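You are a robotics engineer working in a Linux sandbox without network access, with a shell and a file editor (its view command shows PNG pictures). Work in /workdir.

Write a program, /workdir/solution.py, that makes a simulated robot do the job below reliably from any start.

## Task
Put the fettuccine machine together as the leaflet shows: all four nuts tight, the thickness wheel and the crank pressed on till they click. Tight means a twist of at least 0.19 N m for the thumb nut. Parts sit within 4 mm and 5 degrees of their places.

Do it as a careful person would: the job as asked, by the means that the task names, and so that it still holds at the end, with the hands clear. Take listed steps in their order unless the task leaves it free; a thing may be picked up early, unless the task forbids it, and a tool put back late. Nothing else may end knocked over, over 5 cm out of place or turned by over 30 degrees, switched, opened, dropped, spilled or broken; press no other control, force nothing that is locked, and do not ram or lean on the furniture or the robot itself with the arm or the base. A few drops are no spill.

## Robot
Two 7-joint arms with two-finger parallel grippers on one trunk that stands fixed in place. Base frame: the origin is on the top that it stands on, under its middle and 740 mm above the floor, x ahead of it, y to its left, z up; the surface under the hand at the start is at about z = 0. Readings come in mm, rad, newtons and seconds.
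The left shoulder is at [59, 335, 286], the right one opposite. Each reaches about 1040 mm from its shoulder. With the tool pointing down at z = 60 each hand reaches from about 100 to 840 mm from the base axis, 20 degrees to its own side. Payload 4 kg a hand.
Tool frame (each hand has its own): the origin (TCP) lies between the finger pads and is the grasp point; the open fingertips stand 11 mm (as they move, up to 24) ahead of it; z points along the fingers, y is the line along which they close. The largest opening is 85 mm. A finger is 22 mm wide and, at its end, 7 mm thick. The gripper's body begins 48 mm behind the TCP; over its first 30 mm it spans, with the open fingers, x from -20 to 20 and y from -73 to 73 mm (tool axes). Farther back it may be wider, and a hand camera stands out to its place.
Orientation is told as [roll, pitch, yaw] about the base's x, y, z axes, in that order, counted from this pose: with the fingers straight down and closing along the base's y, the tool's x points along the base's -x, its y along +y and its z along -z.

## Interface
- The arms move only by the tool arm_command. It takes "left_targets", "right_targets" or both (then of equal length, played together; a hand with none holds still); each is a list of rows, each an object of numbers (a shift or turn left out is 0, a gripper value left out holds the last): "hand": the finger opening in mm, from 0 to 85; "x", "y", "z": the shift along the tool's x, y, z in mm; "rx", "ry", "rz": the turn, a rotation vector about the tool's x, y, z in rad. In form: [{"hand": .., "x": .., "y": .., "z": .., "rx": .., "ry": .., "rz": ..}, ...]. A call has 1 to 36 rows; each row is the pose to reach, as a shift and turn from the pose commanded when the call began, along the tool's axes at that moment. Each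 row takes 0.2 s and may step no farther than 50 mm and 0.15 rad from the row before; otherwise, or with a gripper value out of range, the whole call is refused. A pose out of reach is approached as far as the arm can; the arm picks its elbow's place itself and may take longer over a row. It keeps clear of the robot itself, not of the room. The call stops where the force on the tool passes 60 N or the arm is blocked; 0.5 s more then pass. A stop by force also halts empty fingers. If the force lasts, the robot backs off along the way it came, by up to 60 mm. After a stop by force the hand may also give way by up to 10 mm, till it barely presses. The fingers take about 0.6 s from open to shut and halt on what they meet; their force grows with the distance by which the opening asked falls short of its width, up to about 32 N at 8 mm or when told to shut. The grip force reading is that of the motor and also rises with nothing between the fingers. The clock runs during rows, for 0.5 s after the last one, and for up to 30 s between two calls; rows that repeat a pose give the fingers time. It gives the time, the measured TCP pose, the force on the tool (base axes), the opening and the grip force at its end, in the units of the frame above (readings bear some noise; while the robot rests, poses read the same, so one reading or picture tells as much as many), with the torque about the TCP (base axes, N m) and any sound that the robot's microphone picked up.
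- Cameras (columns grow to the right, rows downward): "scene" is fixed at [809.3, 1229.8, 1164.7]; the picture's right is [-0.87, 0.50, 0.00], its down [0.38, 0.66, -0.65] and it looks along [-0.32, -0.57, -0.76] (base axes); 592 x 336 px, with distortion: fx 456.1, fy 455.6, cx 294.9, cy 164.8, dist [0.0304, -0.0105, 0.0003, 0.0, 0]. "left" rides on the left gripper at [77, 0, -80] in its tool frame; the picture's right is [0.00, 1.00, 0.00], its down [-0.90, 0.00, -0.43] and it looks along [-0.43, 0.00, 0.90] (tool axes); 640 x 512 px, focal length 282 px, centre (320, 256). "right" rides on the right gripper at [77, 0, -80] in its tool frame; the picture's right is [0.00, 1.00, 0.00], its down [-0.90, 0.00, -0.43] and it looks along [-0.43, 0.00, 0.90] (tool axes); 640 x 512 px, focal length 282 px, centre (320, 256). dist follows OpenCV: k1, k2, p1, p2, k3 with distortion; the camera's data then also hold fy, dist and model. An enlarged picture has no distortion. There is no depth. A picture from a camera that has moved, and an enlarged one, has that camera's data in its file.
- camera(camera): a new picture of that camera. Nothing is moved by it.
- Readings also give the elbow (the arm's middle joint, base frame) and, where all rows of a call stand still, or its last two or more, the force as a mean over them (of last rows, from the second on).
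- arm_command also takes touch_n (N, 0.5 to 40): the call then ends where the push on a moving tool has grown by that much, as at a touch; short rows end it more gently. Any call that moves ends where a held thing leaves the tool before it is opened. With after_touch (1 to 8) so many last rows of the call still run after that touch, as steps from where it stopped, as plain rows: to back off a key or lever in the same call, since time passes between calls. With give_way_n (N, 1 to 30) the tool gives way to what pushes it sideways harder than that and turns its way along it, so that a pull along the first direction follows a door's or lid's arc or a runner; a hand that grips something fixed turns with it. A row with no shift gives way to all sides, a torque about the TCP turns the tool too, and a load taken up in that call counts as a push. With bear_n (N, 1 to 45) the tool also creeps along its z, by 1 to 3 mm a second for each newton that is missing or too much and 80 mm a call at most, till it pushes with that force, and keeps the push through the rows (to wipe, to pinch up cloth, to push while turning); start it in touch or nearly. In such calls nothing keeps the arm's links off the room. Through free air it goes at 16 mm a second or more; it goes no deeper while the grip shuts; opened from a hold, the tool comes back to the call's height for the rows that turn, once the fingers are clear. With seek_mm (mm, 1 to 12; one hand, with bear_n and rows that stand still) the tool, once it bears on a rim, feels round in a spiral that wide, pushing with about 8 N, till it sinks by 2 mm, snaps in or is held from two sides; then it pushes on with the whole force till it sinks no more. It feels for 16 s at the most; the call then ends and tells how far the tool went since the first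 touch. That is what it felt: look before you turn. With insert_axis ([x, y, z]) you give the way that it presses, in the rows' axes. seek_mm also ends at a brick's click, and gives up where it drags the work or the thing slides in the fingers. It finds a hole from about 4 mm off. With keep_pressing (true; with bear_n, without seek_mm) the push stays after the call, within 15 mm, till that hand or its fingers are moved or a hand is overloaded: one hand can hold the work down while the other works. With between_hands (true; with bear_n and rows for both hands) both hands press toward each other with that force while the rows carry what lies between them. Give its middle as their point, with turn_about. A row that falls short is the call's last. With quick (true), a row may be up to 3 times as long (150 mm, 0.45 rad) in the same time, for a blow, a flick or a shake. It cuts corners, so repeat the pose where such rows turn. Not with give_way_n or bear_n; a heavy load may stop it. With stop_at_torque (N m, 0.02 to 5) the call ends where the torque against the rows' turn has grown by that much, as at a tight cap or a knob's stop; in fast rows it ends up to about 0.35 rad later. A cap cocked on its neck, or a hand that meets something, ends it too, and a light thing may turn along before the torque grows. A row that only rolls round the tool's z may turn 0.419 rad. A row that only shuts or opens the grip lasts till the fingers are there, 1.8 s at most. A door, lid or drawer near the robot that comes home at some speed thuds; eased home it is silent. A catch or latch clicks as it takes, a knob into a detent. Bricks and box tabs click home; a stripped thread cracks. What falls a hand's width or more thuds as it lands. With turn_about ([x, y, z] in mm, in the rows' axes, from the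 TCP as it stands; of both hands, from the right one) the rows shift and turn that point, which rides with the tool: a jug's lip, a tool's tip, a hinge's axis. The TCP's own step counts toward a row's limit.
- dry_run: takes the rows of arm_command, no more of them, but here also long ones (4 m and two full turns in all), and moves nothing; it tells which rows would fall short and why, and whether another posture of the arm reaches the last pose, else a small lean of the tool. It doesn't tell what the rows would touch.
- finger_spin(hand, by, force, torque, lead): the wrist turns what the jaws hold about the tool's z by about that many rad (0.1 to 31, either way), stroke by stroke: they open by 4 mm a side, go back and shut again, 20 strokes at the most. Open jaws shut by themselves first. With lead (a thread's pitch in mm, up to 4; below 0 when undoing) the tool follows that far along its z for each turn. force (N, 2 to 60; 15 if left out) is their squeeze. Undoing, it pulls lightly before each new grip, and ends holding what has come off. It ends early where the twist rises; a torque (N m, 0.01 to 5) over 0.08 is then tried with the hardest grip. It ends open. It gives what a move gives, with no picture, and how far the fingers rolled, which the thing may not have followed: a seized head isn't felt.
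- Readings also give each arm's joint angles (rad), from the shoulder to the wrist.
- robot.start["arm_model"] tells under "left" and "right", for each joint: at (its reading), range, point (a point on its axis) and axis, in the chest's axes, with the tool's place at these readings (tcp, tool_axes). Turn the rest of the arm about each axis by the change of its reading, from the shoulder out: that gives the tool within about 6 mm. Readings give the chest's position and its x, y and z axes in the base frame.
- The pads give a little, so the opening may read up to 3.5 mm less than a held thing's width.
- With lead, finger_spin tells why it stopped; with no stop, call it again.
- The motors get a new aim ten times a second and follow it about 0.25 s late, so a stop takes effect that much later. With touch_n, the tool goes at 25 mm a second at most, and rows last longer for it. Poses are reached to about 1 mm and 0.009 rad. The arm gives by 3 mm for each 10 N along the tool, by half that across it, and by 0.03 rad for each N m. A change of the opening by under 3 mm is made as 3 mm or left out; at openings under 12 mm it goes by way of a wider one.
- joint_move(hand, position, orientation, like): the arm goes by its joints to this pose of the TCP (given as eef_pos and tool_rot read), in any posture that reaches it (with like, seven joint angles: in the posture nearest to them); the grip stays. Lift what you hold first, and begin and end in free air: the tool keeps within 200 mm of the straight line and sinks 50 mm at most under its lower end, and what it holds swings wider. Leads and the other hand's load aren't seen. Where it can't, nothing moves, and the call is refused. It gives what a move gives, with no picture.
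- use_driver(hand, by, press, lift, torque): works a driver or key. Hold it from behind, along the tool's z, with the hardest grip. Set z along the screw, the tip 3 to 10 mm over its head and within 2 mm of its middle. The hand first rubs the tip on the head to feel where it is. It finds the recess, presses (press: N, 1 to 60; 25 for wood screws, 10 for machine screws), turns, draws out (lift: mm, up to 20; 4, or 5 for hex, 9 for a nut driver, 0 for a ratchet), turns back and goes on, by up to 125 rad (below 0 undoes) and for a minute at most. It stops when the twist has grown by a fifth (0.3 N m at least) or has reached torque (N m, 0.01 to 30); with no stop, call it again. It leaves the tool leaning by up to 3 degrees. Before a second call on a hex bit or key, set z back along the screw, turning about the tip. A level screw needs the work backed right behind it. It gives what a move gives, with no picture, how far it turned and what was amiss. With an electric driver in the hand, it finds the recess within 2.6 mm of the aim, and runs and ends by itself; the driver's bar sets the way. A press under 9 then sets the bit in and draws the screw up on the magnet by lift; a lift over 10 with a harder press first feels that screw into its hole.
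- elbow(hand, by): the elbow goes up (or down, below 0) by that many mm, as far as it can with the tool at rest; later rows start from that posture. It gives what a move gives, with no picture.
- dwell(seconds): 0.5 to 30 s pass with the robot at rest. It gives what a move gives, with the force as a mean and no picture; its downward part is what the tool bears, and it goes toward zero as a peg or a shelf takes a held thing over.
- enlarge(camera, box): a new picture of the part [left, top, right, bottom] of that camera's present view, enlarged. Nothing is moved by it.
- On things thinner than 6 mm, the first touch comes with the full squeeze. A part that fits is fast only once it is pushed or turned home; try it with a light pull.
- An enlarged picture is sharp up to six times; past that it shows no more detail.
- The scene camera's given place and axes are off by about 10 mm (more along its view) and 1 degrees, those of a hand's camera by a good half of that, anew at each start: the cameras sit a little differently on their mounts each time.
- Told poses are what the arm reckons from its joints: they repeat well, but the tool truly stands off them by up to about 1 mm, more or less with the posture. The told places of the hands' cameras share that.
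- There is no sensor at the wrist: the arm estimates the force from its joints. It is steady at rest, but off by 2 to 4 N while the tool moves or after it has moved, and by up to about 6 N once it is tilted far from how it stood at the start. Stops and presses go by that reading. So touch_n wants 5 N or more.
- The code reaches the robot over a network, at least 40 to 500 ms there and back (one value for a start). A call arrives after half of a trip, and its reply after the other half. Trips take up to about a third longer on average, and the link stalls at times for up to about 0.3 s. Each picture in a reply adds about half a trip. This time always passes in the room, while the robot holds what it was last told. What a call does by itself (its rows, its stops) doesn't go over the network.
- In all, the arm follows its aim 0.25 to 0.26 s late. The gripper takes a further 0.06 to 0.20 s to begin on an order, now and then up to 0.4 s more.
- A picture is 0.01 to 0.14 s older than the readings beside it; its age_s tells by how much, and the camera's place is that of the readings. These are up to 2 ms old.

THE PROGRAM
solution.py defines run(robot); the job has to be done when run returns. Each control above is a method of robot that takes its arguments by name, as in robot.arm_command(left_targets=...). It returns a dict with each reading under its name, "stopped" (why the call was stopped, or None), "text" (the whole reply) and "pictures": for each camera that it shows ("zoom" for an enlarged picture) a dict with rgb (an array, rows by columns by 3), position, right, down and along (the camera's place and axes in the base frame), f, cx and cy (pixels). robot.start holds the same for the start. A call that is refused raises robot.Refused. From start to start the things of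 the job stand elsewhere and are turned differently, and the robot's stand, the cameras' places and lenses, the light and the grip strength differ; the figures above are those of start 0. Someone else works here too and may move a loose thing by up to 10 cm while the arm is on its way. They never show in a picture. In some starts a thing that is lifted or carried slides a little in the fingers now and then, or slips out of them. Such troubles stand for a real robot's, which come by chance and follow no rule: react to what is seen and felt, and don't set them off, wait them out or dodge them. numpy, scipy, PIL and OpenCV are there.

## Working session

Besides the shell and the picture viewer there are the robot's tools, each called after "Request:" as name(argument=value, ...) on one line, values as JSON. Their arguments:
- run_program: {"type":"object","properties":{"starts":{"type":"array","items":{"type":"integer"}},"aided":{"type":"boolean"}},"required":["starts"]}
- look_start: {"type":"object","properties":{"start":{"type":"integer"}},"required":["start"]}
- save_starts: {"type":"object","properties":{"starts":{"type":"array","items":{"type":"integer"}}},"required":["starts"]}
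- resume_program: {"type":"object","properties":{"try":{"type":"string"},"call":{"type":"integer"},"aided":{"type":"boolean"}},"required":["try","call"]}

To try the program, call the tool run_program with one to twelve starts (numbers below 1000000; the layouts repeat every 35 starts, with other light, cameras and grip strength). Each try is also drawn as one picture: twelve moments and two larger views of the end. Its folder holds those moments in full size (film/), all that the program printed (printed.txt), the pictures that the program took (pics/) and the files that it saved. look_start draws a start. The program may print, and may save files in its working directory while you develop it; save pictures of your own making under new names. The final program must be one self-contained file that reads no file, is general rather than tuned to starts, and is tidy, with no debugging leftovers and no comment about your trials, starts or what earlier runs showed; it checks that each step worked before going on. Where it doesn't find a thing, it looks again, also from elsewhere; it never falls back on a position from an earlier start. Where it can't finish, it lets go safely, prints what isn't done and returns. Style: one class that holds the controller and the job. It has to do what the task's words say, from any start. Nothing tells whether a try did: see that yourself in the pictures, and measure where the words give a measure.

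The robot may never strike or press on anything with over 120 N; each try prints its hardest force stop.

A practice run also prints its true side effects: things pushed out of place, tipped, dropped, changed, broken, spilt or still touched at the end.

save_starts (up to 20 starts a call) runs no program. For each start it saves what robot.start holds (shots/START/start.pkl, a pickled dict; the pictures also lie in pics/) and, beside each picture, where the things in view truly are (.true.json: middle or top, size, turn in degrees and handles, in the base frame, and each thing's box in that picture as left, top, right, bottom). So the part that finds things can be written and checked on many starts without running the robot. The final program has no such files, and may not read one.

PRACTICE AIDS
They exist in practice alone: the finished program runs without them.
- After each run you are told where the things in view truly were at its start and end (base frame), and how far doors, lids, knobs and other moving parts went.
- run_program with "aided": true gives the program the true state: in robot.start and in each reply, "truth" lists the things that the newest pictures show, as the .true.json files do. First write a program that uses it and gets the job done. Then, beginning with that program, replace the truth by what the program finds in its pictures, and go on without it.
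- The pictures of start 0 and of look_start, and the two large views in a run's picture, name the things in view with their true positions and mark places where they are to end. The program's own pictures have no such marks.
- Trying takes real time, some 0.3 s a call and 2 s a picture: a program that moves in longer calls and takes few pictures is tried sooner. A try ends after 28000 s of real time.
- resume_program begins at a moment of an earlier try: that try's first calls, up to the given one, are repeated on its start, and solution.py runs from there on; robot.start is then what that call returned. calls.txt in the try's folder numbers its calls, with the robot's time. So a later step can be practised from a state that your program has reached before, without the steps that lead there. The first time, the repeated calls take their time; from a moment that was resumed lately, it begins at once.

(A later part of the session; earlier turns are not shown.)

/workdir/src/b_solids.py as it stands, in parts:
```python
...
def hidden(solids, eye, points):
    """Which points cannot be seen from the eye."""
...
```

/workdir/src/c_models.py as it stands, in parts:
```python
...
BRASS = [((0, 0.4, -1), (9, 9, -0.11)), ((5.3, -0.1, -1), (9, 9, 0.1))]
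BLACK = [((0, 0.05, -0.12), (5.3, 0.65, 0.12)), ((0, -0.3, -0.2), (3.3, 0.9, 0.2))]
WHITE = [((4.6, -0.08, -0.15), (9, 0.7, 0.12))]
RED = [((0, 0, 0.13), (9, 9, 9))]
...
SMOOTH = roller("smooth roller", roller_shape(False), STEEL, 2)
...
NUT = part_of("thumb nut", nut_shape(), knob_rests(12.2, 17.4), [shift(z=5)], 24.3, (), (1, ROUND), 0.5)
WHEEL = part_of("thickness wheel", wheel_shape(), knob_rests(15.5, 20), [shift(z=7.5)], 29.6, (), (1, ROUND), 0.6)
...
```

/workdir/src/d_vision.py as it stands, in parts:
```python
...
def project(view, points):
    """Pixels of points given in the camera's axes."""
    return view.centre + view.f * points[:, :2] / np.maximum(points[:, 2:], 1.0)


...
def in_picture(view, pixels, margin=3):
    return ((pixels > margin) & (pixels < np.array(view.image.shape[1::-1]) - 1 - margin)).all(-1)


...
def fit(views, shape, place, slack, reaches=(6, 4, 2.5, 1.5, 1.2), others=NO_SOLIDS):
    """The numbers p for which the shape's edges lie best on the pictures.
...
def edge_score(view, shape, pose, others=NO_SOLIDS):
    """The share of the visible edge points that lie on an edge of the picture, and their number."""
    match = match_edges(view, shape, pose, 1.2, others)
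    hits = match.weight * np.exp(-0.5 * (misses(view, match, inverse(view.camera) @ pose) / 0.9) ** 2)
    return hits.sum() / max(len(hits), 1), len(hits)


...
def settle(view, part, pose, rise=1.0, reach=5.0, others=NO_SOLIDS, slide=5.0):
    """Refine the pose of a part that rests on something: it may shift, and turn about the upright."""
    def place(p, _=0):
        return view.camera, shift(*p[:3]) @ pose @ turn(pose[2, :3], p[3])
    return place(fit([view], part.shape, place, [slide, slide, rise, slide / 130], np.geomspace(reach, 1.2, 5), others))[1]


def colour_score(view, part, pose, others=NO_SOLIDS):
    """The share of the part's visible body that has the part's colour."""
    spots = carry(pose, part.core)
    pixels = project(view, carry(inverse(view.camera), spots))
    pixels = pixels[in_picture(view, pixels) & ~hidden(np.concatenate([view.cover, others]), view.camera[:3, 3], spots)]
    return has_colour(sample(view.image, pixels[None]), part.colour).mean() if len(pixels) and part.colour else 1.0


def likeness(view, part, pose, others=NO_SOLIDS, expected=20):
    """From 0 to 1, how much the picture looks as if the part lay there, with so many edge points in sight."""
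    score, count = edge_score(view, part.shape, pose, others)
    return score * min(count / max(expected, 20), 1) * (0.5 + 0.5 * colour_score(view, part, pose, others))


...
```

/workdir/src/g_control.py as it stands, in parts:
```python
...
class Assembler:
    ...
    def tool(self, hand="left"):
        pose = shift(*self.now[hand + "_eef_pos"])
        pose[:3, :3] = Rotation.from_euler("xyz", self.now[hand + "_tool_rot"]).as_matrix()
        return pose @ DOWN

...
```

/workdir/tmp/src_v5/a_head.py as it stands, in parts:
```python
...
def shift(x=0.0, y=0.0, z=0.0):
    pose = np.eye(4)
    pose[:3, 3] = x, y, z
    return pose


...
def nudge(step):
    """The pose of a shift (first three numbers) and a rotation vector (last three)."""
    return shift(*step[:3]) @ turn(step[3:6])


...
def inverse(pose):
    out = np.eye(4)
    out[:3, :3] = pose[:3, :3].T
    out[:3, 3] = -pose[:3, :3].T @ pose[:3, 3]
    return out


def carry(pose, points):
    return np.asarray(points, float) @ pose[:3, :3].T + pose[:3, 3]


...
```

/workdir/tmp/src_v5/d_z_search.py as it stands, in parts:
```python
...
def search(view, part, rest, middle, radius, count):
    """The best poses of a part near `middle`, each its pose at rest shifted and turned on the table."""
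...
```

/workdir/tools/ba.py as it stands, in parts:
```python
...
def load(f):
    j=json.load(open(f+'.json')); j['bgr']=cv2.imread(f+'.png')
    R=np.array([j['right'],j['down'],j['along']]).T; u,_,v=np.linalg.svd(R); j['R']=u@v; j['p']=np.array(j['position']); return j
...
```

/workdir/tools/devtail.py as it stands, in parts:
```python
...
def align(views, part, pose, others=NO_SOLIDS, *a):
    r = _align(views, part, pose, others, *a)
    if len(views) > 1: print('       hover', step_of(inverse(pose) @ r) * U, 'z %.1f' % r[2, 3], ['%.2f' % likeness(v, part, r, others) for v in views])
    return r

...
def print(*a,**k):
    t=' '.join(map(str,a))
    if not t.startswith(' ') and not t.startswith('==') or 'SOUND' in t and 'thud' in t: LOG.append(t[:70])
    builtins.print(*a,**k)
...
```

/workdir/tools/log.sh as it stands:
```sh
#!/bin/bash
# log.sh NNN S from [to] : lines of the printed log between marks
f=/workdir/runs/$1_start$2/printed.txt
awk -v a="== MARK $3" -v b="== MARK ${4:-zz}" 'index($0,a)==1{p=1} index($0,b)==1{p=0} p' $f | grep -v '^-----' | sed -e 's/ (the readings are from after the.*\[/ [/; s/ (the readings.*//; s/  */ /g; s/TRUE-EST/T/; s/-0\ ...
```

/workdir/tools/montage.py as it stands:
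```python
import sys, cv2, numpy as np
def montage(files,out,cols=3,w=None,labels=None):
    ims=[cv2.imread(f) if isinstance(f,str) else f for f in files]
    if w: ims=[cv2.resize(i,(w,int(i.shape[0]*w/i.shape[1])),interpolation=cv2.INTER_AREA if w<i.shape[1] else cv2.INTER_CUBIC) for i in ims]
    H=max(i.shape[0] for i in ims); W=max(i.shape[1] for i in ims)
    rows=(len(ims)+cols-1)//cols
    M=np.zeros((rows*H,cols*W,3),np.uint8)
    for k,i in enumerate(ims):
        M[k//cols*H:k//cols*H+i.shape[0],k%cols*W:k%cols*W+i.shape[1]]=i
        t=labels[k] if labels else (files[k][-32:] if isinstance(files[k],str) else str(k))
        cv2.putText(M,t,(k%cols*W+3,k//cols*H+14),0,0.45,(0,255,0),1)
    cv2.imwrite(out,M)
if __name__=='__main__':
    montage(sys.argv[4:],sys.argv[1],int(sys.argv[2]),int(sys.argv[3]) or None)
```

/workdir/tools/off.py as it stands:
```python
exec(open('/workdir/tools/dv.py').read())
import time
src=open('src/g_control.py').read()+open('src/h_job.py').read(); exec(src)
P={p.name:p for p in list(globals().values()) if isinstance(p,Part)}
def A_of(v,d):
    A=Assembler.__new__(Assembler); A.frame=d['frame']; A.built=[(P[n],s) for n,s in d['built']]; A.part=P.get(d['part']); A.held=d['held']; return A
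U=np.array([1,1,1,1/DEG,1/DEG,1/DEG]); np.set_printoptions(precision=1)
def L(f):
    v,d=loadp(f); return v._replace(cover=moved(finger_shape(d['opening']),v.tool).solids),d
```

```bash
cd /workdir && echo "--14"; tools/log.sh 032 14 08 | head -120 | cut -c1-140; grep "TEST DROP" runs/032_start14/printed.txt | cut -c1-150
```

```text
--14
== MARK 08 thumb nut call 331 t 701.4
 v063 spot thumb nut 0.52 [304.6 716.7 15.5] [68.2 71. 71. ] T [ 16.7 -117. -2.5] tilt 0
 v064 spot thumb nut 0.75 [382.3 598.6 2.8] [0 0 0.] T [-0.2 1.4 1.5] tilt 0
 v065 spot thumb nut 0.41 [279.1 838.6 19.5] [-180 0 0.] T [ 50.9 -238.6 2.2] tilt 0
 v066 spot thumb nut 0.56 [304.7 716.7 15.4] [67.9 71.4 71.4] T [ 16.6 -117.1 -2.4] tilt 0
 v067 spot thumb nut 0.52 [447.5 777.9 15.1] [69.4 69. 69. ] T [ -74.2 -177.9 -2.1] tilt 0
 v068 spot thumb nut 0.50 [448.8 909.7 16.2] [73.3 72.7 66.5] T [ -75.5 -309.6 -2.4] tilt 0
SKIPPED thumb nut not found in 6 looks
== MARK 09 thumb nut call 366 t 758.0
 v070 spot thumb nut 0.51 [304.5 717.2 15.6] [68. 71.2 71.2] T [ 16.8 -117.5 -2.6] tilt 0
 v071 spot thumb nut 0.74 [382.2 598.9 2.5] [0 0 0.] T [-0.2 1.1 1.8] tilt 0
 v072 spot thumb nut 0.49 [220 827.2 16.1] [73.5 72.9 66.4] T [ 101.3 -227.1 -2.3] tilt 0
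 v073 spot thumb nut 0.42 [321.5 716.8 15.4] [ 71.2 -75. -69.1] T [ 17.2 -117.3 -1.7] tilt 0
 v074 spot thumb nut 0.51 [447.9 795.6 15.1] [69.4 69.1 69.1] T [ -74.6 -195.6 -2.1] tilt 0
 v075 spot thumb nut 0.50 [449. 806.3 15.9] [73.3 72.7 66.5] T [ -75.7 -206.2 -2.1] tilt 0
thumb nut: the fingers do not get at it
 v076 spot thumb nut 0.46 [447.8 683.2 15.2] [69.9 68.3 68.3] T [-74.5 -83. -2.2] tilt 0
 v077 spot thumb nut 0.84 [328.9 599.1 2.9] [0 0 0.] T [1.1 0.9 1.4] tilt 0
 v078 spot thumb nut 0.50 [304.6 716.9 15.6] [68.1 71.1 71.1] T [ 16.7 -117.3 -2.6] tilt 0
 v079 spot thumb nut 0.76 [382. 598.7 3. ] [0 0 -0.] T [0 1.3 1.3] tilt 0
 v080 spot thumb nut 0.83 [329. 598.9 2.6] [0 0 0.] T [1. 1.1 1.7] tilt 0
 v081 spot thumb nut 0.67 [329.4 544.3 3.1] [0 0 -0.] T [0.6 0.7 1.2] tilt 0
 hover [ 0.3 0.4 1.8 0 0 0 ] z 4.9 ['0.66', '0.58']
 [443] SOUND ['heard: thud']
 TEST DROP thumb nut [329.5 544.3 138.9] [([340.0, 551.0, 13.0], 0), ([330.0, 600.0, 13.0], 0), ([382.0, 545.0, 13.0], 0), ([382.0, 600.0, 1
thumb nut: test drop
 v084 found frame [323. 361.8] 96.5
 v085 spot thumb nut 0.51 [381.6 400.2 129.5] [66.8 73. 73. ] T [ -8.3 144. -116.5] tilt 0
thumb nut: the fingers do not get at it
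 v086 found frame [322.7 361.9] 96.5
 v087 spot thumb nut 0.49 [380.9 406.9 129.7] [67. 72.8 72.8] T [ -7.6 137.4 -116.7] tilt 0
 v088 spot thumb nut 0.47 [276.4 435.4 150.2] [90 -0.8 -0.8] T [ 63.8 124.3 -137.2] tilt 0
 v089 spot thumb nut 0.26 [348. 374.5 26.3] [66.8 73. 73. ] T [ 25.4 169.7 -13.3] tilt 0
 v090 spot thumb nut 0.53 [304.7 717. 15.4] [68.2 71. 71. ] T [ 16.6 -117.3 -2.4] tilt 0
 v091 spot thumb nut 0.77 [382. 598.9 2.7] [0 0 0.] T [0 1.1 1.6] tilt 0
 v092 spot thumb nut 0.61 [348.5 330.8 129.8] [66.7 73.2 73.2] T [ 24.9 213.4 -116.8] tilt 0
thumb nut: the fingers do not get at it
 v093 found frame [322.7 362. ] 96.5
 v094 spot thumb nut 0.52 [381. 406.8 129.5] [66.9 72.9 72.9] T [ -7.6 137.5 -116.5] tilt 0
thumb nut: the fingers do not get at it
 v095 found frame [323. 362.1] 96.5
 v096 spot thumb nut 0.50 [384.1 378.4 129.6] [66.9 72.9 72.9] T [ -10.7 165.9 -116.6] tilt 0
thumb nut: the fingers do not get at it
 v097 found frame [323. 362.] 96.6
SKIPPED thumb nut seventh find
== MARK 10 thickness wheel call 508 t 1055.1
 v098 spot thickness wheel 0.90 [279.3 838.6 0.7] [0 0 0.] T [-0.3 0.4 -0.8] tilt 0
 hover [ 0.1 0.3 0 0 0 0 ] z 0.8 ['0.84', '0.73']
 v100 hand 0.58 [0.3 0.3 0.2 0.1 0 0 ] T [ 0 -0.4 -0.5] tilt 0 NOM [0.1 0.3 0.2]
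 v101 hand 0.62 [0.3 0.2 0 0.1 0 0 ] T [ 0.7 -0.6 -0.8] tilt 0 NOM [ 0.3 -0.4 0.7]
 v102 frame True [-0.9 1.2 -0.2 -0.5]
 v102 inspect thickness wheel 0.83 [ 0.2 -1.1 -0.2 0.3 -0.1 0 ] T [2.1 0.2 1.3] tilt 0
 [549] SOUND ['heard: snap']
 press True 5 [-3.8, 0.2, 17.8] [-0.3, 0.1, -1.1] opening 0.0 moved [-0.3 -0.3 -0.9]
== MARK 11 feed chute call 550 t 1150.9
 v103 spot feed chute 0.65 [164.3 13.7 6.5] [-1.4 -1.4 88.4] T [ 0.5 -0.4 0.7] tilt 3
 hover [-0.4 0.2 0.8 0 0 0 ] z 7.3 ['0.55', '0.60']
 [571] SOUND ['heard: thud']
 TEST DROP feed chute [147.5 -51.3 234.4] [([96.0, 11.0, 6.0], 58)]
feed chute: test drop
 v107 spot feed chute 0.56 [147.2 8.9 4.3] [-45.1 -43.3 79.7] T [ 1.1 0 0.3] tilt 58
 hover [-0.2 -0.1 -0.1 0 -0.1 0.1] z 4.4 ['0.52', '0.59']
 [589] feel left 66.8 pick [0.5, -1.2, -0.5]
 hover [ 0.2 -0.5 0.1 0 -0.2 0.1] z 4.8 ['0.51', '0.46']
 v111 hand 0.67 [ 5.1 9.2 -9.3 1.1 -5.7 -4.9] T [ 1.2 1. -0.4] tilt 6 NOM [ 0.9 -3.7 11.7]
 v112 hand 0.72 [ 5.4 8.2 -8.8 1. -5.9 -5. ] T [ 0.1 0 -0.9] tilt 1 NOM [ 0.7 -3.2 11.9]
 v113 inspect feed chute 0.78 [-0.4 -0.1 1.1 -1.6 0.1 0 ] T [-0.1 0.3 0.1] tilt 2
== MARK 12 crank call 619 t 1276.1
 v114 spot crank 0.71 [383.1 647.6 13.5] [69.1 69.5 69.5] T [-1.4 0.6 0.5] tilt 90
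 hover [-0.1 0 -0.5 0 -0.2 0 ] z 13.5 ['0.70', '0.67']
 [639] SOUND ['heard: thud']
 TEST DROP crank [358.6 668.5 175.2] [([365.0, 680.0, 17.0], 90)]
crank: test drop
 v118 spot crank 0.66 [418.9 672. 11.8] [ -31.7 108.9 -108.9] T [-0.5 2.3 5.2] tilt 90
 hover [0 -1.2 -0.4 0 -0.1 0 ] z 13.0 ['0.65', '0.35']
crank: it is no longer where it was
 v120 spot crank 0.57 [418. 671.8 11.1] [ -31.2 109.3 -109.3] T [0.3 1.9 5.9] tilt 90
 hover [0 -1.5 -0.3 0 0.2 0 ] z 12.6 ['0.56', '0.48']
 v123 hand 0.47 [-0.3 -7.7 0 14.2 0.2 0.5] T [1.6 0.6 5. ] tilt 90 NOM [-1.6 0 -3.9]
 v124 hand 0.42 [-0.2 0.1 0 -0.1 -0.1 -0.1] T [-1. 0.4 4.6] tilt 90 NOM [-1.2 0.4 -4.7]
 v124 frame True [-0.3 -1.6 0.8 0.1]
 [684] feel left 10.4 set_crank [0.5, -0.4, -0.8]
crank: it does not go on
 v125 found frame [322.8 361.5] 96.3
 v126 hand 0.52 [-0.5 -8.3 0 14.3 0.3 0.6] T [1.7 1.1 4.2] tilt 90 NOM [-1.6 0.2 -3.5]
 v127 hand 0.53 [-0.2 -7.4 -0.4 14.1 0 0.2] T [-0.9 0 4.9] tilt 90 NOM [-0.6 -0.1 -4. ]
 v127 frame True [ 0.2 -1.6 0.5 0.3]
 [699] feel left 7.1 set_crank [1.5, 1.6, 4.1]
crank: it does not go on
 v128 found frame [322.7 361.7] 96.2
 v129 hand 0.48 [-0.3 -7.2 -0.3 14.1 0.1 0.4] T [-0.5 0 5.4] tilt 89 NOM [-1. -0.3 -4. ]
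 [709] feel left 1.7 aim [0.6, -0.1, 1.7]
 v130 hand 0.47 [-0.2 0.4 0 -0.3 -0.2 -0.2] T [-1.5 -0.3 3.6] tilt 90 NOM [0 -0.2 -3.8]
 v130 frame True [ 0.1 -1.4 0.7 0.2]
 [714] feel left 10.5 set_crank [0.4, 0.7, 0.8]
crank: it does not go on
 v131 found frame [322.7 361.8] 96.3
 [724] feel left 4.1 put_down [-2.3, -2.1, 7.6]
 v132 spot crank 0.53 [417.7 669.8 13.3] [ -30.1 110 -110 ] T [0.5 0.8 3.7] tilt 90
 v133 spot crank 0.53 [417.8 669.9 13.6] [ -30.2 110 -110 ] T [0.4 0.8 3.4] tilt 90
 v134 spot crank 0.60 [417.7 668.2 11.4] [ -29.8 110.2 -110.2] T [0.5 2.1 5.6] tilt 90
 hover [-0.5 -1.5 -0.8 0 -0.1 0 ] z 12.9 ['0.56', '0.39']
 v137 hand 0.50 [-0.4 -8.7 -0.2 14.7 0.3 0.7] T [2.4 1. 4. ] tilt 90 NOM [-2.4 0.1 -3.3]
 v138 hand 0.44 [-0.1 -0.5 -0.3 -0.1 -0.2 -0.2] T [-0.1 -0.1 3.4] tilt 89 NOM [-1.8 0 -3.7]
 v138 frame True [-0.1 -1.7 0.8 0.2]
 [764] feel left 10.5 set_crank [-0.6, 2.5, 0.2]
crank: it does not go on
 v139 found frame [322.9 361.9] 96.3
 v140 hand 0.45 [0 -8.3 -0.2 14.5 0.2 0.5] T [1.7 0.5 4.2] tilt 90 NOM [-1.7 0.1 -3.4]
 v141 hand 0.46 [-0.3 -0.3 -0.2 -0.2 -0.2 -0.2] T [0 0.3 3.9] tilt 90 NOM [-1.9 0.2 -4. ]
 v141 frame True [-0.4 -1.8 0.9 0.2]
 [779] feel left 10.6 set_crank [0.1, 1.8, 0.9]
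crank: it does not go on
 v142 found frame [323.1 361.8] 96.3
 v143 hand 0.38 [-0.1 0 0 -0.1 -0.1 -0.1] T [1. 0.7 3.9] tilt 90 NOM [-1.8 0.6 -3.8]
 v144 hand 0.46 [-0.6 4.6 -0.1 -4.3 0.3 0.5] T [1.6 0.6 6.7] tilt 90 NOM [-2.8 -0.4 -3.8]
 [798] feel left 4.3 set_crank [-3.7, -9.5, 0.7]
 press False 24 [4.1, 40.7, -3.0] [-2.5, -18.7, 0.8] opening 6.8 moved [ 9.1 -16.4 2.3]
crank: it does not go on
 v145 found frame [327.6 355.9] 94.0
  TEST DROP smooth roller [236.1 -24.9 174.3] [([331.0, 9.0, 24.0], 90), ([237.0, 7.0, 24.0], 90)]
  TEST DROP thumb nut [329.5 544.3 138.9] [([340.0, 551.0, 13.0], 0), ([330.0, 600.0, 13.0], 0), ([382.0, 545.0, 13.0], 0), ([382.0, 600.0, 13.0], 0)]
  TEST DROP feed chute [147.5 -51.3 234.4] [([96.0, 11.0, 6.0], 58)]
  TEST DROP crank [358.6 668.5 175.2] [([365.0, 680.0, 17.0], 90)]
```

```bash
cd /workdir && grep -H "TEST DROP" runs/032_*/printed.txt | python3 -c "
import sys,re
for l in sys.stdin:
    m=re.match(r'runs/032_start(\d+).*TEST DROP (.*?) \[\s*(\S+)\s+(\S+)\s+(\S+)\s*\] (.*)',l); L=eval(m[6]); x,y=float(m[3]),float(m[4])
    odd=[(c,t) for c,t in L if t not in (0,90) or c[2] not in (13,24,11,14,10) and c[2]<60]
    print(m[1],m[2][-6:],m[5][:3],odd or '',end=' | ')
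"; echo; for s in 15 19; do tools/log.sh 032 $s 10 11 | head -24; done; tools/log.sh 031 9 10 11; echo; tools/log.sh 032 16 10 11 | head -12;  tools/log.sh 032 10 10 11 | head -12; tools/log.sh 032 17 00 01
```

```text
1 roller 141  | 1 ng bar 149  | 1 mb nut 162  | 1  chute 214 [([143.0, 8.0, 6.0], 58)] | 10 roller 192  | 10 ng bar 122 [([196.0, 580.0, 15.0], 90)] | 10 mb nut 167  | 10  wheel 154 [([346.0, 746.0, 20.0], 90)] | 12 roller 169  | 12 ng bar 124  | 12 mb nut 153  | 12  chute 166 [([187.0, -3.0, 6.0], 58)] | 14 roller 174  | 14 mb nut 138  | 14  chute 234 [([96.0, 11.0, 6.0], 58)] | 14 crank 175 [([365.0, 680.0, 17.0], 90)] | 15 roller 133  | 15 ng bar 134  | 15 mb nut 179 [([476.0, 573.0, 17.0], 90)] | 15  chute 210 [([211.0, 44.0, 16.0], 71)] | 16 roller 151  | 16 ng bar 162  | 16 mb nut 173 [([495.0, 464.0, 9.0], 0)] | 16  wheel 111 [([489.0, 830.0, 10.0], 180)] | 17 roller 183  | 17 mb nut 161 [([360.0, 525.0, 17.0], 90)] | 17  chute 200 [([169.0, -2.0, 16.0], 60)] | 17 crank 147  | 18 roller 144  | 18 mb nut 142  | 18  wheel 179 [([411.0, 751.0, 20.0], 90)] | 18 crank 139  | 19 roller 182  | 19 ng bar 170  | 19 mb nut 180 [([357.0, 539.0, 13.0], 180)] | 19  chute 165 [([192.0, -3.0, 54.0], 20)] | 2 roller 136  | 2 ng bar 114  | 2 mb nut 118 [([445.0, 525.0, 13.0], 180)] | 2  chute 225 [([146.0, 2.0, 6.0], 58)] | 22 roller 165  | 22 ng bar 144  | 22 mb nut 174  | 22  wheel 151  | 8 roller 129  | 8 ng bar 167  | 8 mb nut 162 [([413.0, 594.0, 13.0], 180)] | 8  wheel 161  | 
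== MARK 10 thickness wheel call 497 t 1117.5
 v084 spot thickness wheel 0.93 [484.5 778.4 3.2] [0 0 -0.] T [-0.5 0.6 0.7] tilt 0
 hover [ 0.2 0.2 1.3 0 0 0 ] z 4.5 ['0.91', '0.78']
 v086 hand 0.64 [ 0 0.3 -0.2 0.1 0 0 ] T [ 0.7 0.1 0 ] tilt 0 NOM [-0.1 -0.4 0.2]
 v087 hand 0.64 [ 0.3 0.2 -0.6 0.1 0 0 ] T [ 0.1 -0.2 0.6] tilt 0 NOM [-0.1 0.1 0 ]
 [522] feel left 6.9 lower [0.9, 1.2, 2.8]
thickness wheel: it does not go in
 v088 found frame [329.3 346.5] 94.0
 v089 hand 0.66 [ 0.3 0.1 -1.4 0 0 0 ] T [-0.2 0.4 -0.3] tilt 1 NOM [-0.7 0.3 1.6]
 v090 hand 0.64 [ 0.3 0.1 -1.5 0.1 0 0 ] T [ 0.2 -0.3 -0.1] tilt 1 NOM [0 -0.1 1.5]
 v091 inspect thickness wheel 0.82 [ 0.8 -1.5 -0.6 0.5 0.1 0 ] T [2.3 0.7 1.3] tilt 0
 [553] SOUND ['heard: snap']
 press True 5 [-5.5, 1.7, 24.4] [0.3, 0.8, 1.1] opening 0.0 moved [ 0.2 -0.3 -1.2]
== MARK 10 thickness wheel call 493 t 1111.0
 v084 spot thickness wheel 0.91 [511.2 829.1 0.5] [ 0 0 0.] T [-0.2 0.9 -0.5] tilt 0
 hover [-0.1 -0.1 -0.7 0 0 0 ] z -0.2 ['0.91', '0.74']
 [507] feel left 3.9 pick [2.1, 1.0, 6.1]
 hover [ 0.1 0.1 0.1 0 0 0 ] z -0.1 ['0.91', '0.78']
 v087 hand 0.63 [ 0.1 0.1 -0.2 0 0 0 ] T [0.1 0.2 0.9] tilt 0 NOM [-0.3 0 -0.8]
 v088 hand 0.63 [0 0 -0.4 0.1 0 0 ] T [0.2 0.4 0.1] tilt 0 NOM [-0.4 -0.2 0.3]
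 [528] feel left 6.2 lower [0.9, 0.1, 0.1]
thickness wheel: it does not go in
 v089 found frame [333.7 339.1] 92.2
 v090 hand 0.53 [ 0 0 -0.3 0 0 0 ] T [0.2 0.6 0.5] tilt 2 NOM [-0.6 -0.2 -0.3]
 v091 hand 0.53 [0 0.2 -0.1 0 0 0 ] T [0.4 0.3 0.2] tilt 2 NOM [-0.3 -0.2 -0.1]
 [542] feel left 7.0 lower [3.1, 0.1, 0.1]
thickness wheel: it does not go in
 v092 found frame [334. 339.2] 92.2
 v093 hand 0.57 [-0.1 -0.1 -0.4 0 0 0 ] T [0 0 0.8] tilt 2 NOM [ 0.1 -0.1 -0.5]
 v094 hand 0.58 [ 0 0 0 0 0 -0.] T [0 0 0.3] tilt 2 NOM [-0.1 0 -0.3]
 v095 inspect thickness wheel 0.84 [ 0.6 -1.3 -0.3 0.5 -0.3 0 ] T [2. 1.1 1.4] tilt 0
 [572] SOUND ['heard: snap']
 press True 6 [-2.2, 1.1, 21.3] [0.7, 1.1, 0.8] opening 0.0 moved [ 0.7 -0.2 -1.3]
== MARK 10 thickness wheel call 388 t 823.6
 v070 spot thickness wheel 0.82 [333.8 834.9 1.7] [0 0 0.] T [ 0.2 -0.9 -1.7] tilt 0
 hover [-0.3 -0.3 -2.1 0 0 0 ] z -0.4 ['0.81', '0.64']
 [402] feel left 2.7 pick [1.0, -1.8, 5.1]
 v072 hand 0.62 [ 0.3 -0.2 -4.3 0.2 0 0 ] T [-1. -1.2 0.3] tilt 0 NOM [1. 0.7 3.9]
 v073 hand 0.64 [ 0.1 -0.2 -4.9 0.2 0 0 ] T [-1.2 -2. 0.8] tilt 0 NOM [1.9 1. 4. ]
 [414] feel left 6.4 lower [-0.9, 0.2, -0.6]
thickness wheel: it does not go in
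 v074 found frame [345.1 331.6] 88.7
 v075 hand 0.60 [-0.1 -0.2 -4.3 0 0 0 ] T [-1.5 -0.7 0.2] tilt 0 NOM [0.8 1.2 4.1]
 v076 hand 0.64 [ 0.2 0.1 -4.4 0.2 0 0 ] T [-1. -1.1 1.3] tilt 0 NOM [0.9 1. 3.1]
 v077 inspect thickness wheel 0.81 [-0.7 -0.7 0.3 0.3 -0.5 0 ] T [ 0.3 -1.2 1.5] tilt 0
 [444] SOUND ['heard: snap']
 press True 6 [-3.0, 3.4, 18.4] [0.1, 1.2, 1.2] opening 0.0 moved [ 0.3 0 -1.3]

== MARK 10 thickness wheel call 450 t 988.3
 v079 spot thickness wheel 0.93 [439.8 833.2 -0.4] [ 0 0 0.] T [-0.8 -1.2 0.3] tilt 0
 hover [0 0.1 -0.3 0 0 0 ] z -0.7 ['0.92', '0.72']
 [464] feel left 3.7 pick [-1.9, 0.9, 5.7]
 hover [-0.2 0 0.5 0 0 0 ] z -0.1 ['0.88', '0.78']
 TEST DROP thickness wheel [440.1 833.3 111.7] [([489.0, 830.0, 10.0], 180)]
thickness wheel: test drop
 v083 spot thickness wheel 0.74 [489.6 830.6 23.3] [180 0 -0.] T [-0.6 -0.6 -3.3] tilt 180
thickness wheel: the left arm cannot reach [466. 862. 250.]
 v084 spot thickness wheel 0.75 [489.9 830.7 23.3] [180 0 0.] T [-0.9 -0.7 -3.3] tilt 180
thickness wheel: the left arm cannot reach [464. 859. 250.]
 v085 spot thickness wheel 0.75 [489.9 830.7 23.2] [180 0 0.] T [-0.9 -0.7 -3.2] tilt 180
== MARK 10 thickness wheel call 467 t 1007.8
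 v081 spot thickness wheel 0.94 [370.2 765.5 3.3] [ 0 0 -0.] T [-0.2 -0.5 0.6] tilt 0
 hover [ 0.3 0.1 1.6 0 0 0 ] z 4.9 ['0.93', '0.73']
 [485] SOUND ['heard: thud']
 TEST DROP thickness wheel [371.1 765.3 154.6] [([346.0, 746.0, 20.0], 90)]
thickness wheel: test drop
 v084 spot thickness wheel 0.47 [351.8 753.9 18.1] [ 85.7 -32.4 -32.4] T [ 0.8 -0.3 1.9] tilt 90
 v085 spot thickness wheel 0.45 [351.9 753.9 18. ] [ 85.7 -32.5 -32.5] T [ 0.7 -0.4 2. ] tilt 90
 v086 spot thickness wheel 0.50 [351.6 754.2 18.2] [ 85.9 -31.6 -31.6] T [ 0.9 -0.6 1.8] tilt 90
 v087 spot thickness wheel 0.47 [352.5 754. 18.6] [ 85.6 -32.7 -32.7] T [ 0.2 -0.5 1.4] tilt 90
 v088 spot thickness wheel 0.46 [445.1 793.6 18.5] [69.3 69.2 69.2] T [-109.2 -47.6 1.5] tilt 90
 v089 spot thickness wheel 0.43 [323.7 713. 18.8] [ 72.8 -73.3 -66.9] T [32.3 33. 2.1] tilt 90
== MARK 00 flour dish call 76 t 211.3
 v012 spot flour dish 0.94 [288.2 723.3 3.6] [ 0 0 90.9] T [-1.2 -0.3 0.5] tilt 0
 hover [-0.1 0.1 0.7 0 0 0 ] z 4.3 ['0.90', '0.86']
 [94] STOP arm_command stopped in row 7 (left hand): the held thing left the tool; the commanded pose is now the measured one [356.5 735.4 188.4]
flour dish: it slipped out of the fingers
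 v015 spot flour dish 0.63 [319.2 726.6 8.6] [ 0 0 86.4] T [ 0.8 -1.6 6.5] tilt 7
 hover [-0.8 -2.4 7. -4.6 -3.3 -1. ] z 15.6 ['0.71', '0.58']
 v018 hand 0.61 [-0.3 0.2 0.8 0.2 0 0.2] T [ 0.2 -0.5 -2.8] tilt 3 NOM [0.5 0.1 2. ]
 v019 hand 0.65 [-0.2 0 0.4 0 0 0.3] T [-0.3 -0.9 -2.5] tilt 4 NOM [0.9 0.3 2.2]
 [125] feel left 3.0 set_dish [1.2, 0.5, 6.7]
 v020 inspect flour dish 0.76 [-0.2 -0.6 -0.3 -0.1 0.2 -0.4] T [0.5 0.3 0 ] tilt 0
 v021 spot feed chute 0.64 [240.6 4.5 6.5] [-1.4 -1.4 90.5] T [0.2 0.8 0.6] tilt 3
```

```bash
cd /workdir && cat > tmp/t.py <<'E'
exec(open('tools/off.py').read())
import collections
N2=NUT._replace(colour=BLACK+BRASS[:1]); W2=WHEEL._replace(colour=WHITE+RED)
R=collections.defaultdict(list)
for f in sorted(glob.glob('runs/032_start*/v*_find.pkl')):
    d=pickle.load(open(f,'rb'))
    if not 8<=len(d['built'])<=10: continue
    v,d=L(f[:-9])
    for T in d['truth']:
        for name,p,p2 in (('nut',NUT,N2),('wheel',WHEEL,W2)):
            if name not in T['name'] or T['centre'][2]>40: continue
            if not in_picture(v,project(v,carry(inverse(v.camera),np.array([T['centre']]))),40).all() or hidden(v.cover,v.camera[:3,3],np.array([T['centre']])).any(): continue
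            if T['tilt']==0 and len(R[name,0])>25: continue
            out=[]
            for rest in p.rests:
                c=max(((likeness(v,p2,q),likeness(v,p,q),colour_score(v,p2,q)) for q in (align([v],p2,settle(v,p2,q,3)) for _,q in search(v,p2,rest,T['centre'],10,2))))
                out.append(c)
            R[name,T['tilt']].append(np.array(out).T.ravel())
for k,l in sorted(R.items()):
    l=np.array(l); np.set_printoptions(precision=2); print(k,len(l),'[col: up,down,side | plain | colour]\n  min',l.min(0),'\n  med',np.median(l,0),'\n  max',l.max(0))
E
time python3 tmp/t.py
```

```text
('nut', 0) 26 [col: up,down,side | plain | colour]
  min [0.42 0.18 0.18 0.43 0.18 0.19 0.81 0.8  0.64] 
  med [0.7  0.41 0.3  0.74 0.43 0.31 0.95 0.95 0.93] 
  max [0.81 0.55 0.45 0.86 0.59 0.47 0.99 0.98 0.98]
('nut', 90) 3 [col: up,down,side | plain | colour]
  min [0.38 0.3  0.42 0.4  0.31 0.45 0.87 0.92 0.87] 
  med [0.4  0.38 0.71 0.42 0.4  0.71 0.91 0.97 1.  ] 
  max [0.46 0.4  0.73 0.47 0.41 0.73 0.98 0.98 1.  ]
('nut', 180) 4 [col: up,down,side | plain | colour]
  min [0.57 0.5  0.34 0.58 0.5  0.34 0.88 0.88 0.89] 
  med [0.62 0.59 0.44 0.65 0.61 0.46 0.94 0.96 0.96] 
  max [0.72 0.66 0.52 0.75 0.67 0.53 0.99 0.99 0.99]
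('wheel', 0) 26 [col: up,down,side | plain | colour]
  min [0.67 0.38 0.28 0.73 0.39 0.28 0.83 0.73 0.79] 
  med [0.84 0.55 0.37 0.85 0.56 0.37 0.98 0.97 0.98] 
  max [0.94 0.71 0.46 0.94 0.72 0.48 0.99 0.99 0.99]
('wheel', 90) 9 [col: up,down,side | plain | colour]
  min [0.29 0.3  0.39 0.31 0.32 0.45 0.71 0.61 0.6 ] 
  med [0.34 0.33 0.47 0.36 0.38 0.49 0.93 0.89 1.  ] 
  max [0.38 0.39 0.67 0.45 0.4  0.67 0.97 0.97 1.  ]
('wheel', 180) 6 [col: up,down,side | plain | colour]
  min [0.43 0.67 0.24 0.43 0.68 0.24 0.97 0.98 0.94] 
  med [0.56 0.74 0.25 0.57 0.75 0.26 1.   0.99 0.97] 
  max [0.67 0.75 0.28 0.67 0.75 0.28 1.   1.   0.99]
real	0m48.830s
user	0m47.248s
sys	0m0.443s
```

```bash
cd /workdir && cat > tmp/t2.py <<'E'
exec(open('tools/off.py').read())
np.set_printoptions(precision=2)
for f in ('032_start18/v025','032_start18/v026','032_start18/v027','032_start18/v020','032_start18/v021','032_start1/v025','032_start1/v026'):
    v,d=L('runs/'+f); part=SMOOTH; taken=d['held0'] if d['part'] else inverse(SMOOTH.grasps[0])
    count=edge_score(v,part.shape,v.tool@taken)[1]; out=[]
    for x in np.arange(-6,6.1,2):
        place=lambda p,_=0:(v.camera,v.tool@shift(x)@nudge(p)@taken)
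        p=fit([v],part.shape,place,[0.7,0.5,1,0.01,0.015,0.01],(4,2.5,1.5)); out.append(likeness(v,part,place(p)[1],expected=count))
    print(f,d['part'],np.array(out))
E
python3 tmp/t2.py; python3 tools/montage.py tmp/m.png 3 560 runs/032_start18/v024*.png runs/032_start18/v025*.png runs/032_start18/v026*.png runs/032_start18/v027*.png runs/032_start18/v028*.png runs/032_start18/v029*.png;  python3 - <<'E'
import pickle,glob
for n in ('v023','v024','v025','v026'):
    d=pickle.load(open(glob.glob('/workdir/runs/032_start18/%s*.pkl'%n)[0],'rb'))
    print(n,d['opening'],[(t['centre'],t['yaw'],t['tilt']) for t in d['truth'] if 'smooth' in t['name']], d['view'][4][:3,3].round(1))
E
```

```text
032_start18/v025 None [0.49 0.5  0.63 0.67 0.56 0.52 0.56]
032_start18/v026 smooth roller [0.55 0.66 0.58 0.57 0.5  0.5  0.48]
032_start18/v027 smooth roller [0.52 0.61 0.53 0.56 0.52 0.51 0.36]
032_start18/v020 smooth roller [0.47 0.49 0.57 0.66 0.61 0.6  0.51]
032_start18/v021 smooth roller [0.43 0.45 0.57 0.66 0.64 0.6  0.48]
032_start1/v025 None [0.02 0.02 0.02 0.08 0.02 0.06 0.02]
032_start1/v026 None [0.05 0.06 0.06 0.03 0.03 0.02 0.03]
v023 60.0 [([301.0, 343.0, 102.0], 180.0, 90), ([331.0, 20.0, 24.0], 165.0, 90)] [399.5   4.2 229.5]
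v024 32.8 [([301.0, 343.0, 102.0], 180.0, 90), ([331.0, 20.0, 24.0], 165.0, 90)] [330.4  19.6 103.2]
v025 24.4 [([301.0, 343.0, 102.0], 180.0, 90), ([331.0, 20.0, 24.0], -9.0, 90)] [331.   19.4  42.8]
v026 24.4 [([301.0, 343.0, 102.0], 180.0, 90), ([327.0, 346.0, 231.0], -179.0, 90)] [326.7 342.3 250.1]
```

View /workdir/tmp/m.png

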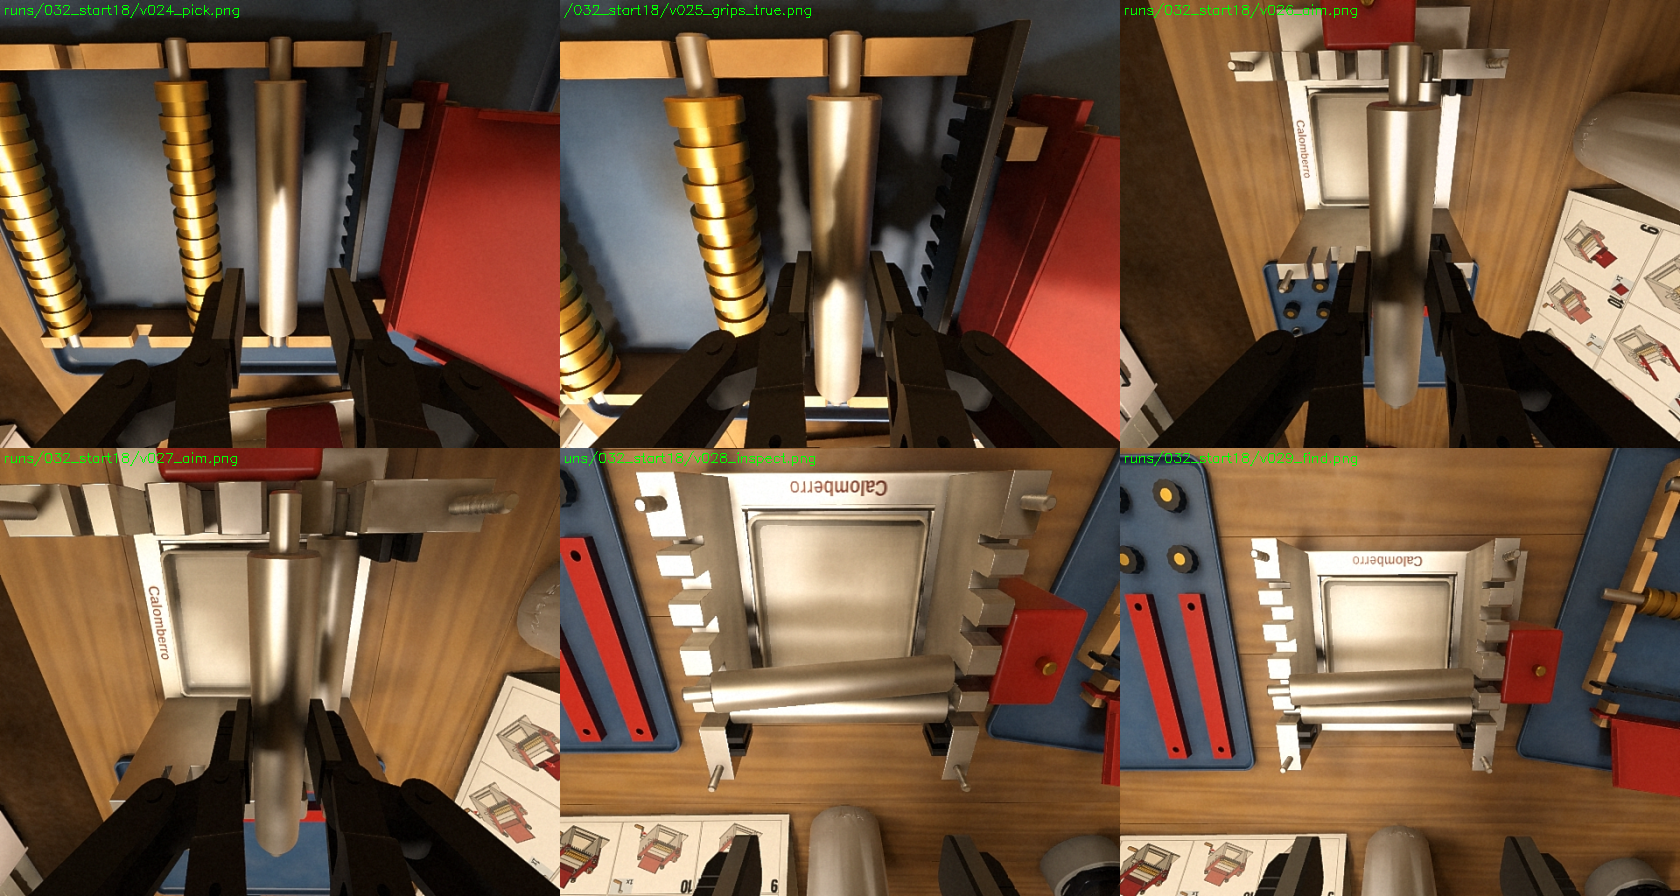

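```bash
cd /workdir && cat > tmp/t2.py <<'E'
exec(open('tools/off.py').read())
import re
for f in sorted(glob.glob('runs/0[23][0126]_*/printed.txt')):
    name=''; last=None
    for l in open(f):
        if l.startswith('== MARK'): name=l.split(' call')[0][11:]; last=None
        m=re.search(r'(v\d+) hand (\S+) .* tilt (\d+) NOM \[(.*)\]',l)
        if 'hover' in l: last=None
        if m:
            n=np.array(m[4].split(),float)
            if name not in('feed chute','crank') and np.linalg.norm(n)>3 and (last is None or np.linalg.norm(n-last)>2): print(f[5:-12],m[1],name,n,'tilt',m[3])
            last=n
ims=[]
for f in sorted(glob.glob('runs/032_start*/v*_find.pkl')):
    d=pickle.load(open(f,'rb'))
    if not 8<=len(d['built'])<=10: continue
    for T in d['truth']:
        if ('nut' in T['name'] or 'wheel' in T['name']) and T['tilt']>40 and len(ims)<24:
            v,d=L(f[:-9]); p=project(v,carry(inverse(v.camera),np.array([T['centre']])))
            if in_picture(v,p,30).all(): ims.append(cv2.resize(cv2.getRectSubPix(cv2.imread(f[:-4]+'.png'),(60,60),tuple(p[0].tolist())),(180,180),interpolation=cv2.INTER_CUBIC))
ims+=[ims[0]*0]*(-len(ims)%8)
cv2.imwrite('tmp/m.png',np.vstack([np.hstack(ims[i:i+8]) for i in range(0,len(ims),8)]))
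E
python3 tmp/t2.py
```

```text
026_start7 v012 flour dish [0.3 0.2 6.6] tilt 1
026_start7 v014 flour dish [-1.  -0.8  9.6] tilt 3
026_start7 v015 flour dish [-2.5 -1.4 18.7] tilt 6
026_start7 v020 flour dish [-3.4 -2.6 21.8] tilt 9
026_start7 v023 flour dish [-4.1 -2.  24.2] tilt 9
030_start7 v012 flour dish [-30.3  -0.4  -2.6] tilt 1
031_start13 v012 flour dish [3.2 0.4 1.1] tilt 0
031_start13 v073 thickness wheel [ 0.4 -0.5  4.2] tilt 1
031_start24 v049 comb [ 2.3 -0.   3.4] tilt 8
031_start24 v055 bearing bar [0.6 0.1 3. ] tilt 0
031_start9 v072 thickness wheel [1.  0.7 3.9] tilt 0
032_start16 v012 flour dish [-0.3  0.2  6.1] tilt 3
032_start18 v026 smooth roller [-3.7 -0.3  0.9] tilt 90
032_start19 v015 flour dish [ 0.3 -0.1  4.6] tilt 1
032_start22 v013 flour dish [-1.6 -0.8  5.8] tilt 3
032_start22 v024 smooth roller [-0.3  0.1  4.8] tilt 90
032_start8 v085 thickness wheel [0.3 0.5 3.8] tilt 1
```

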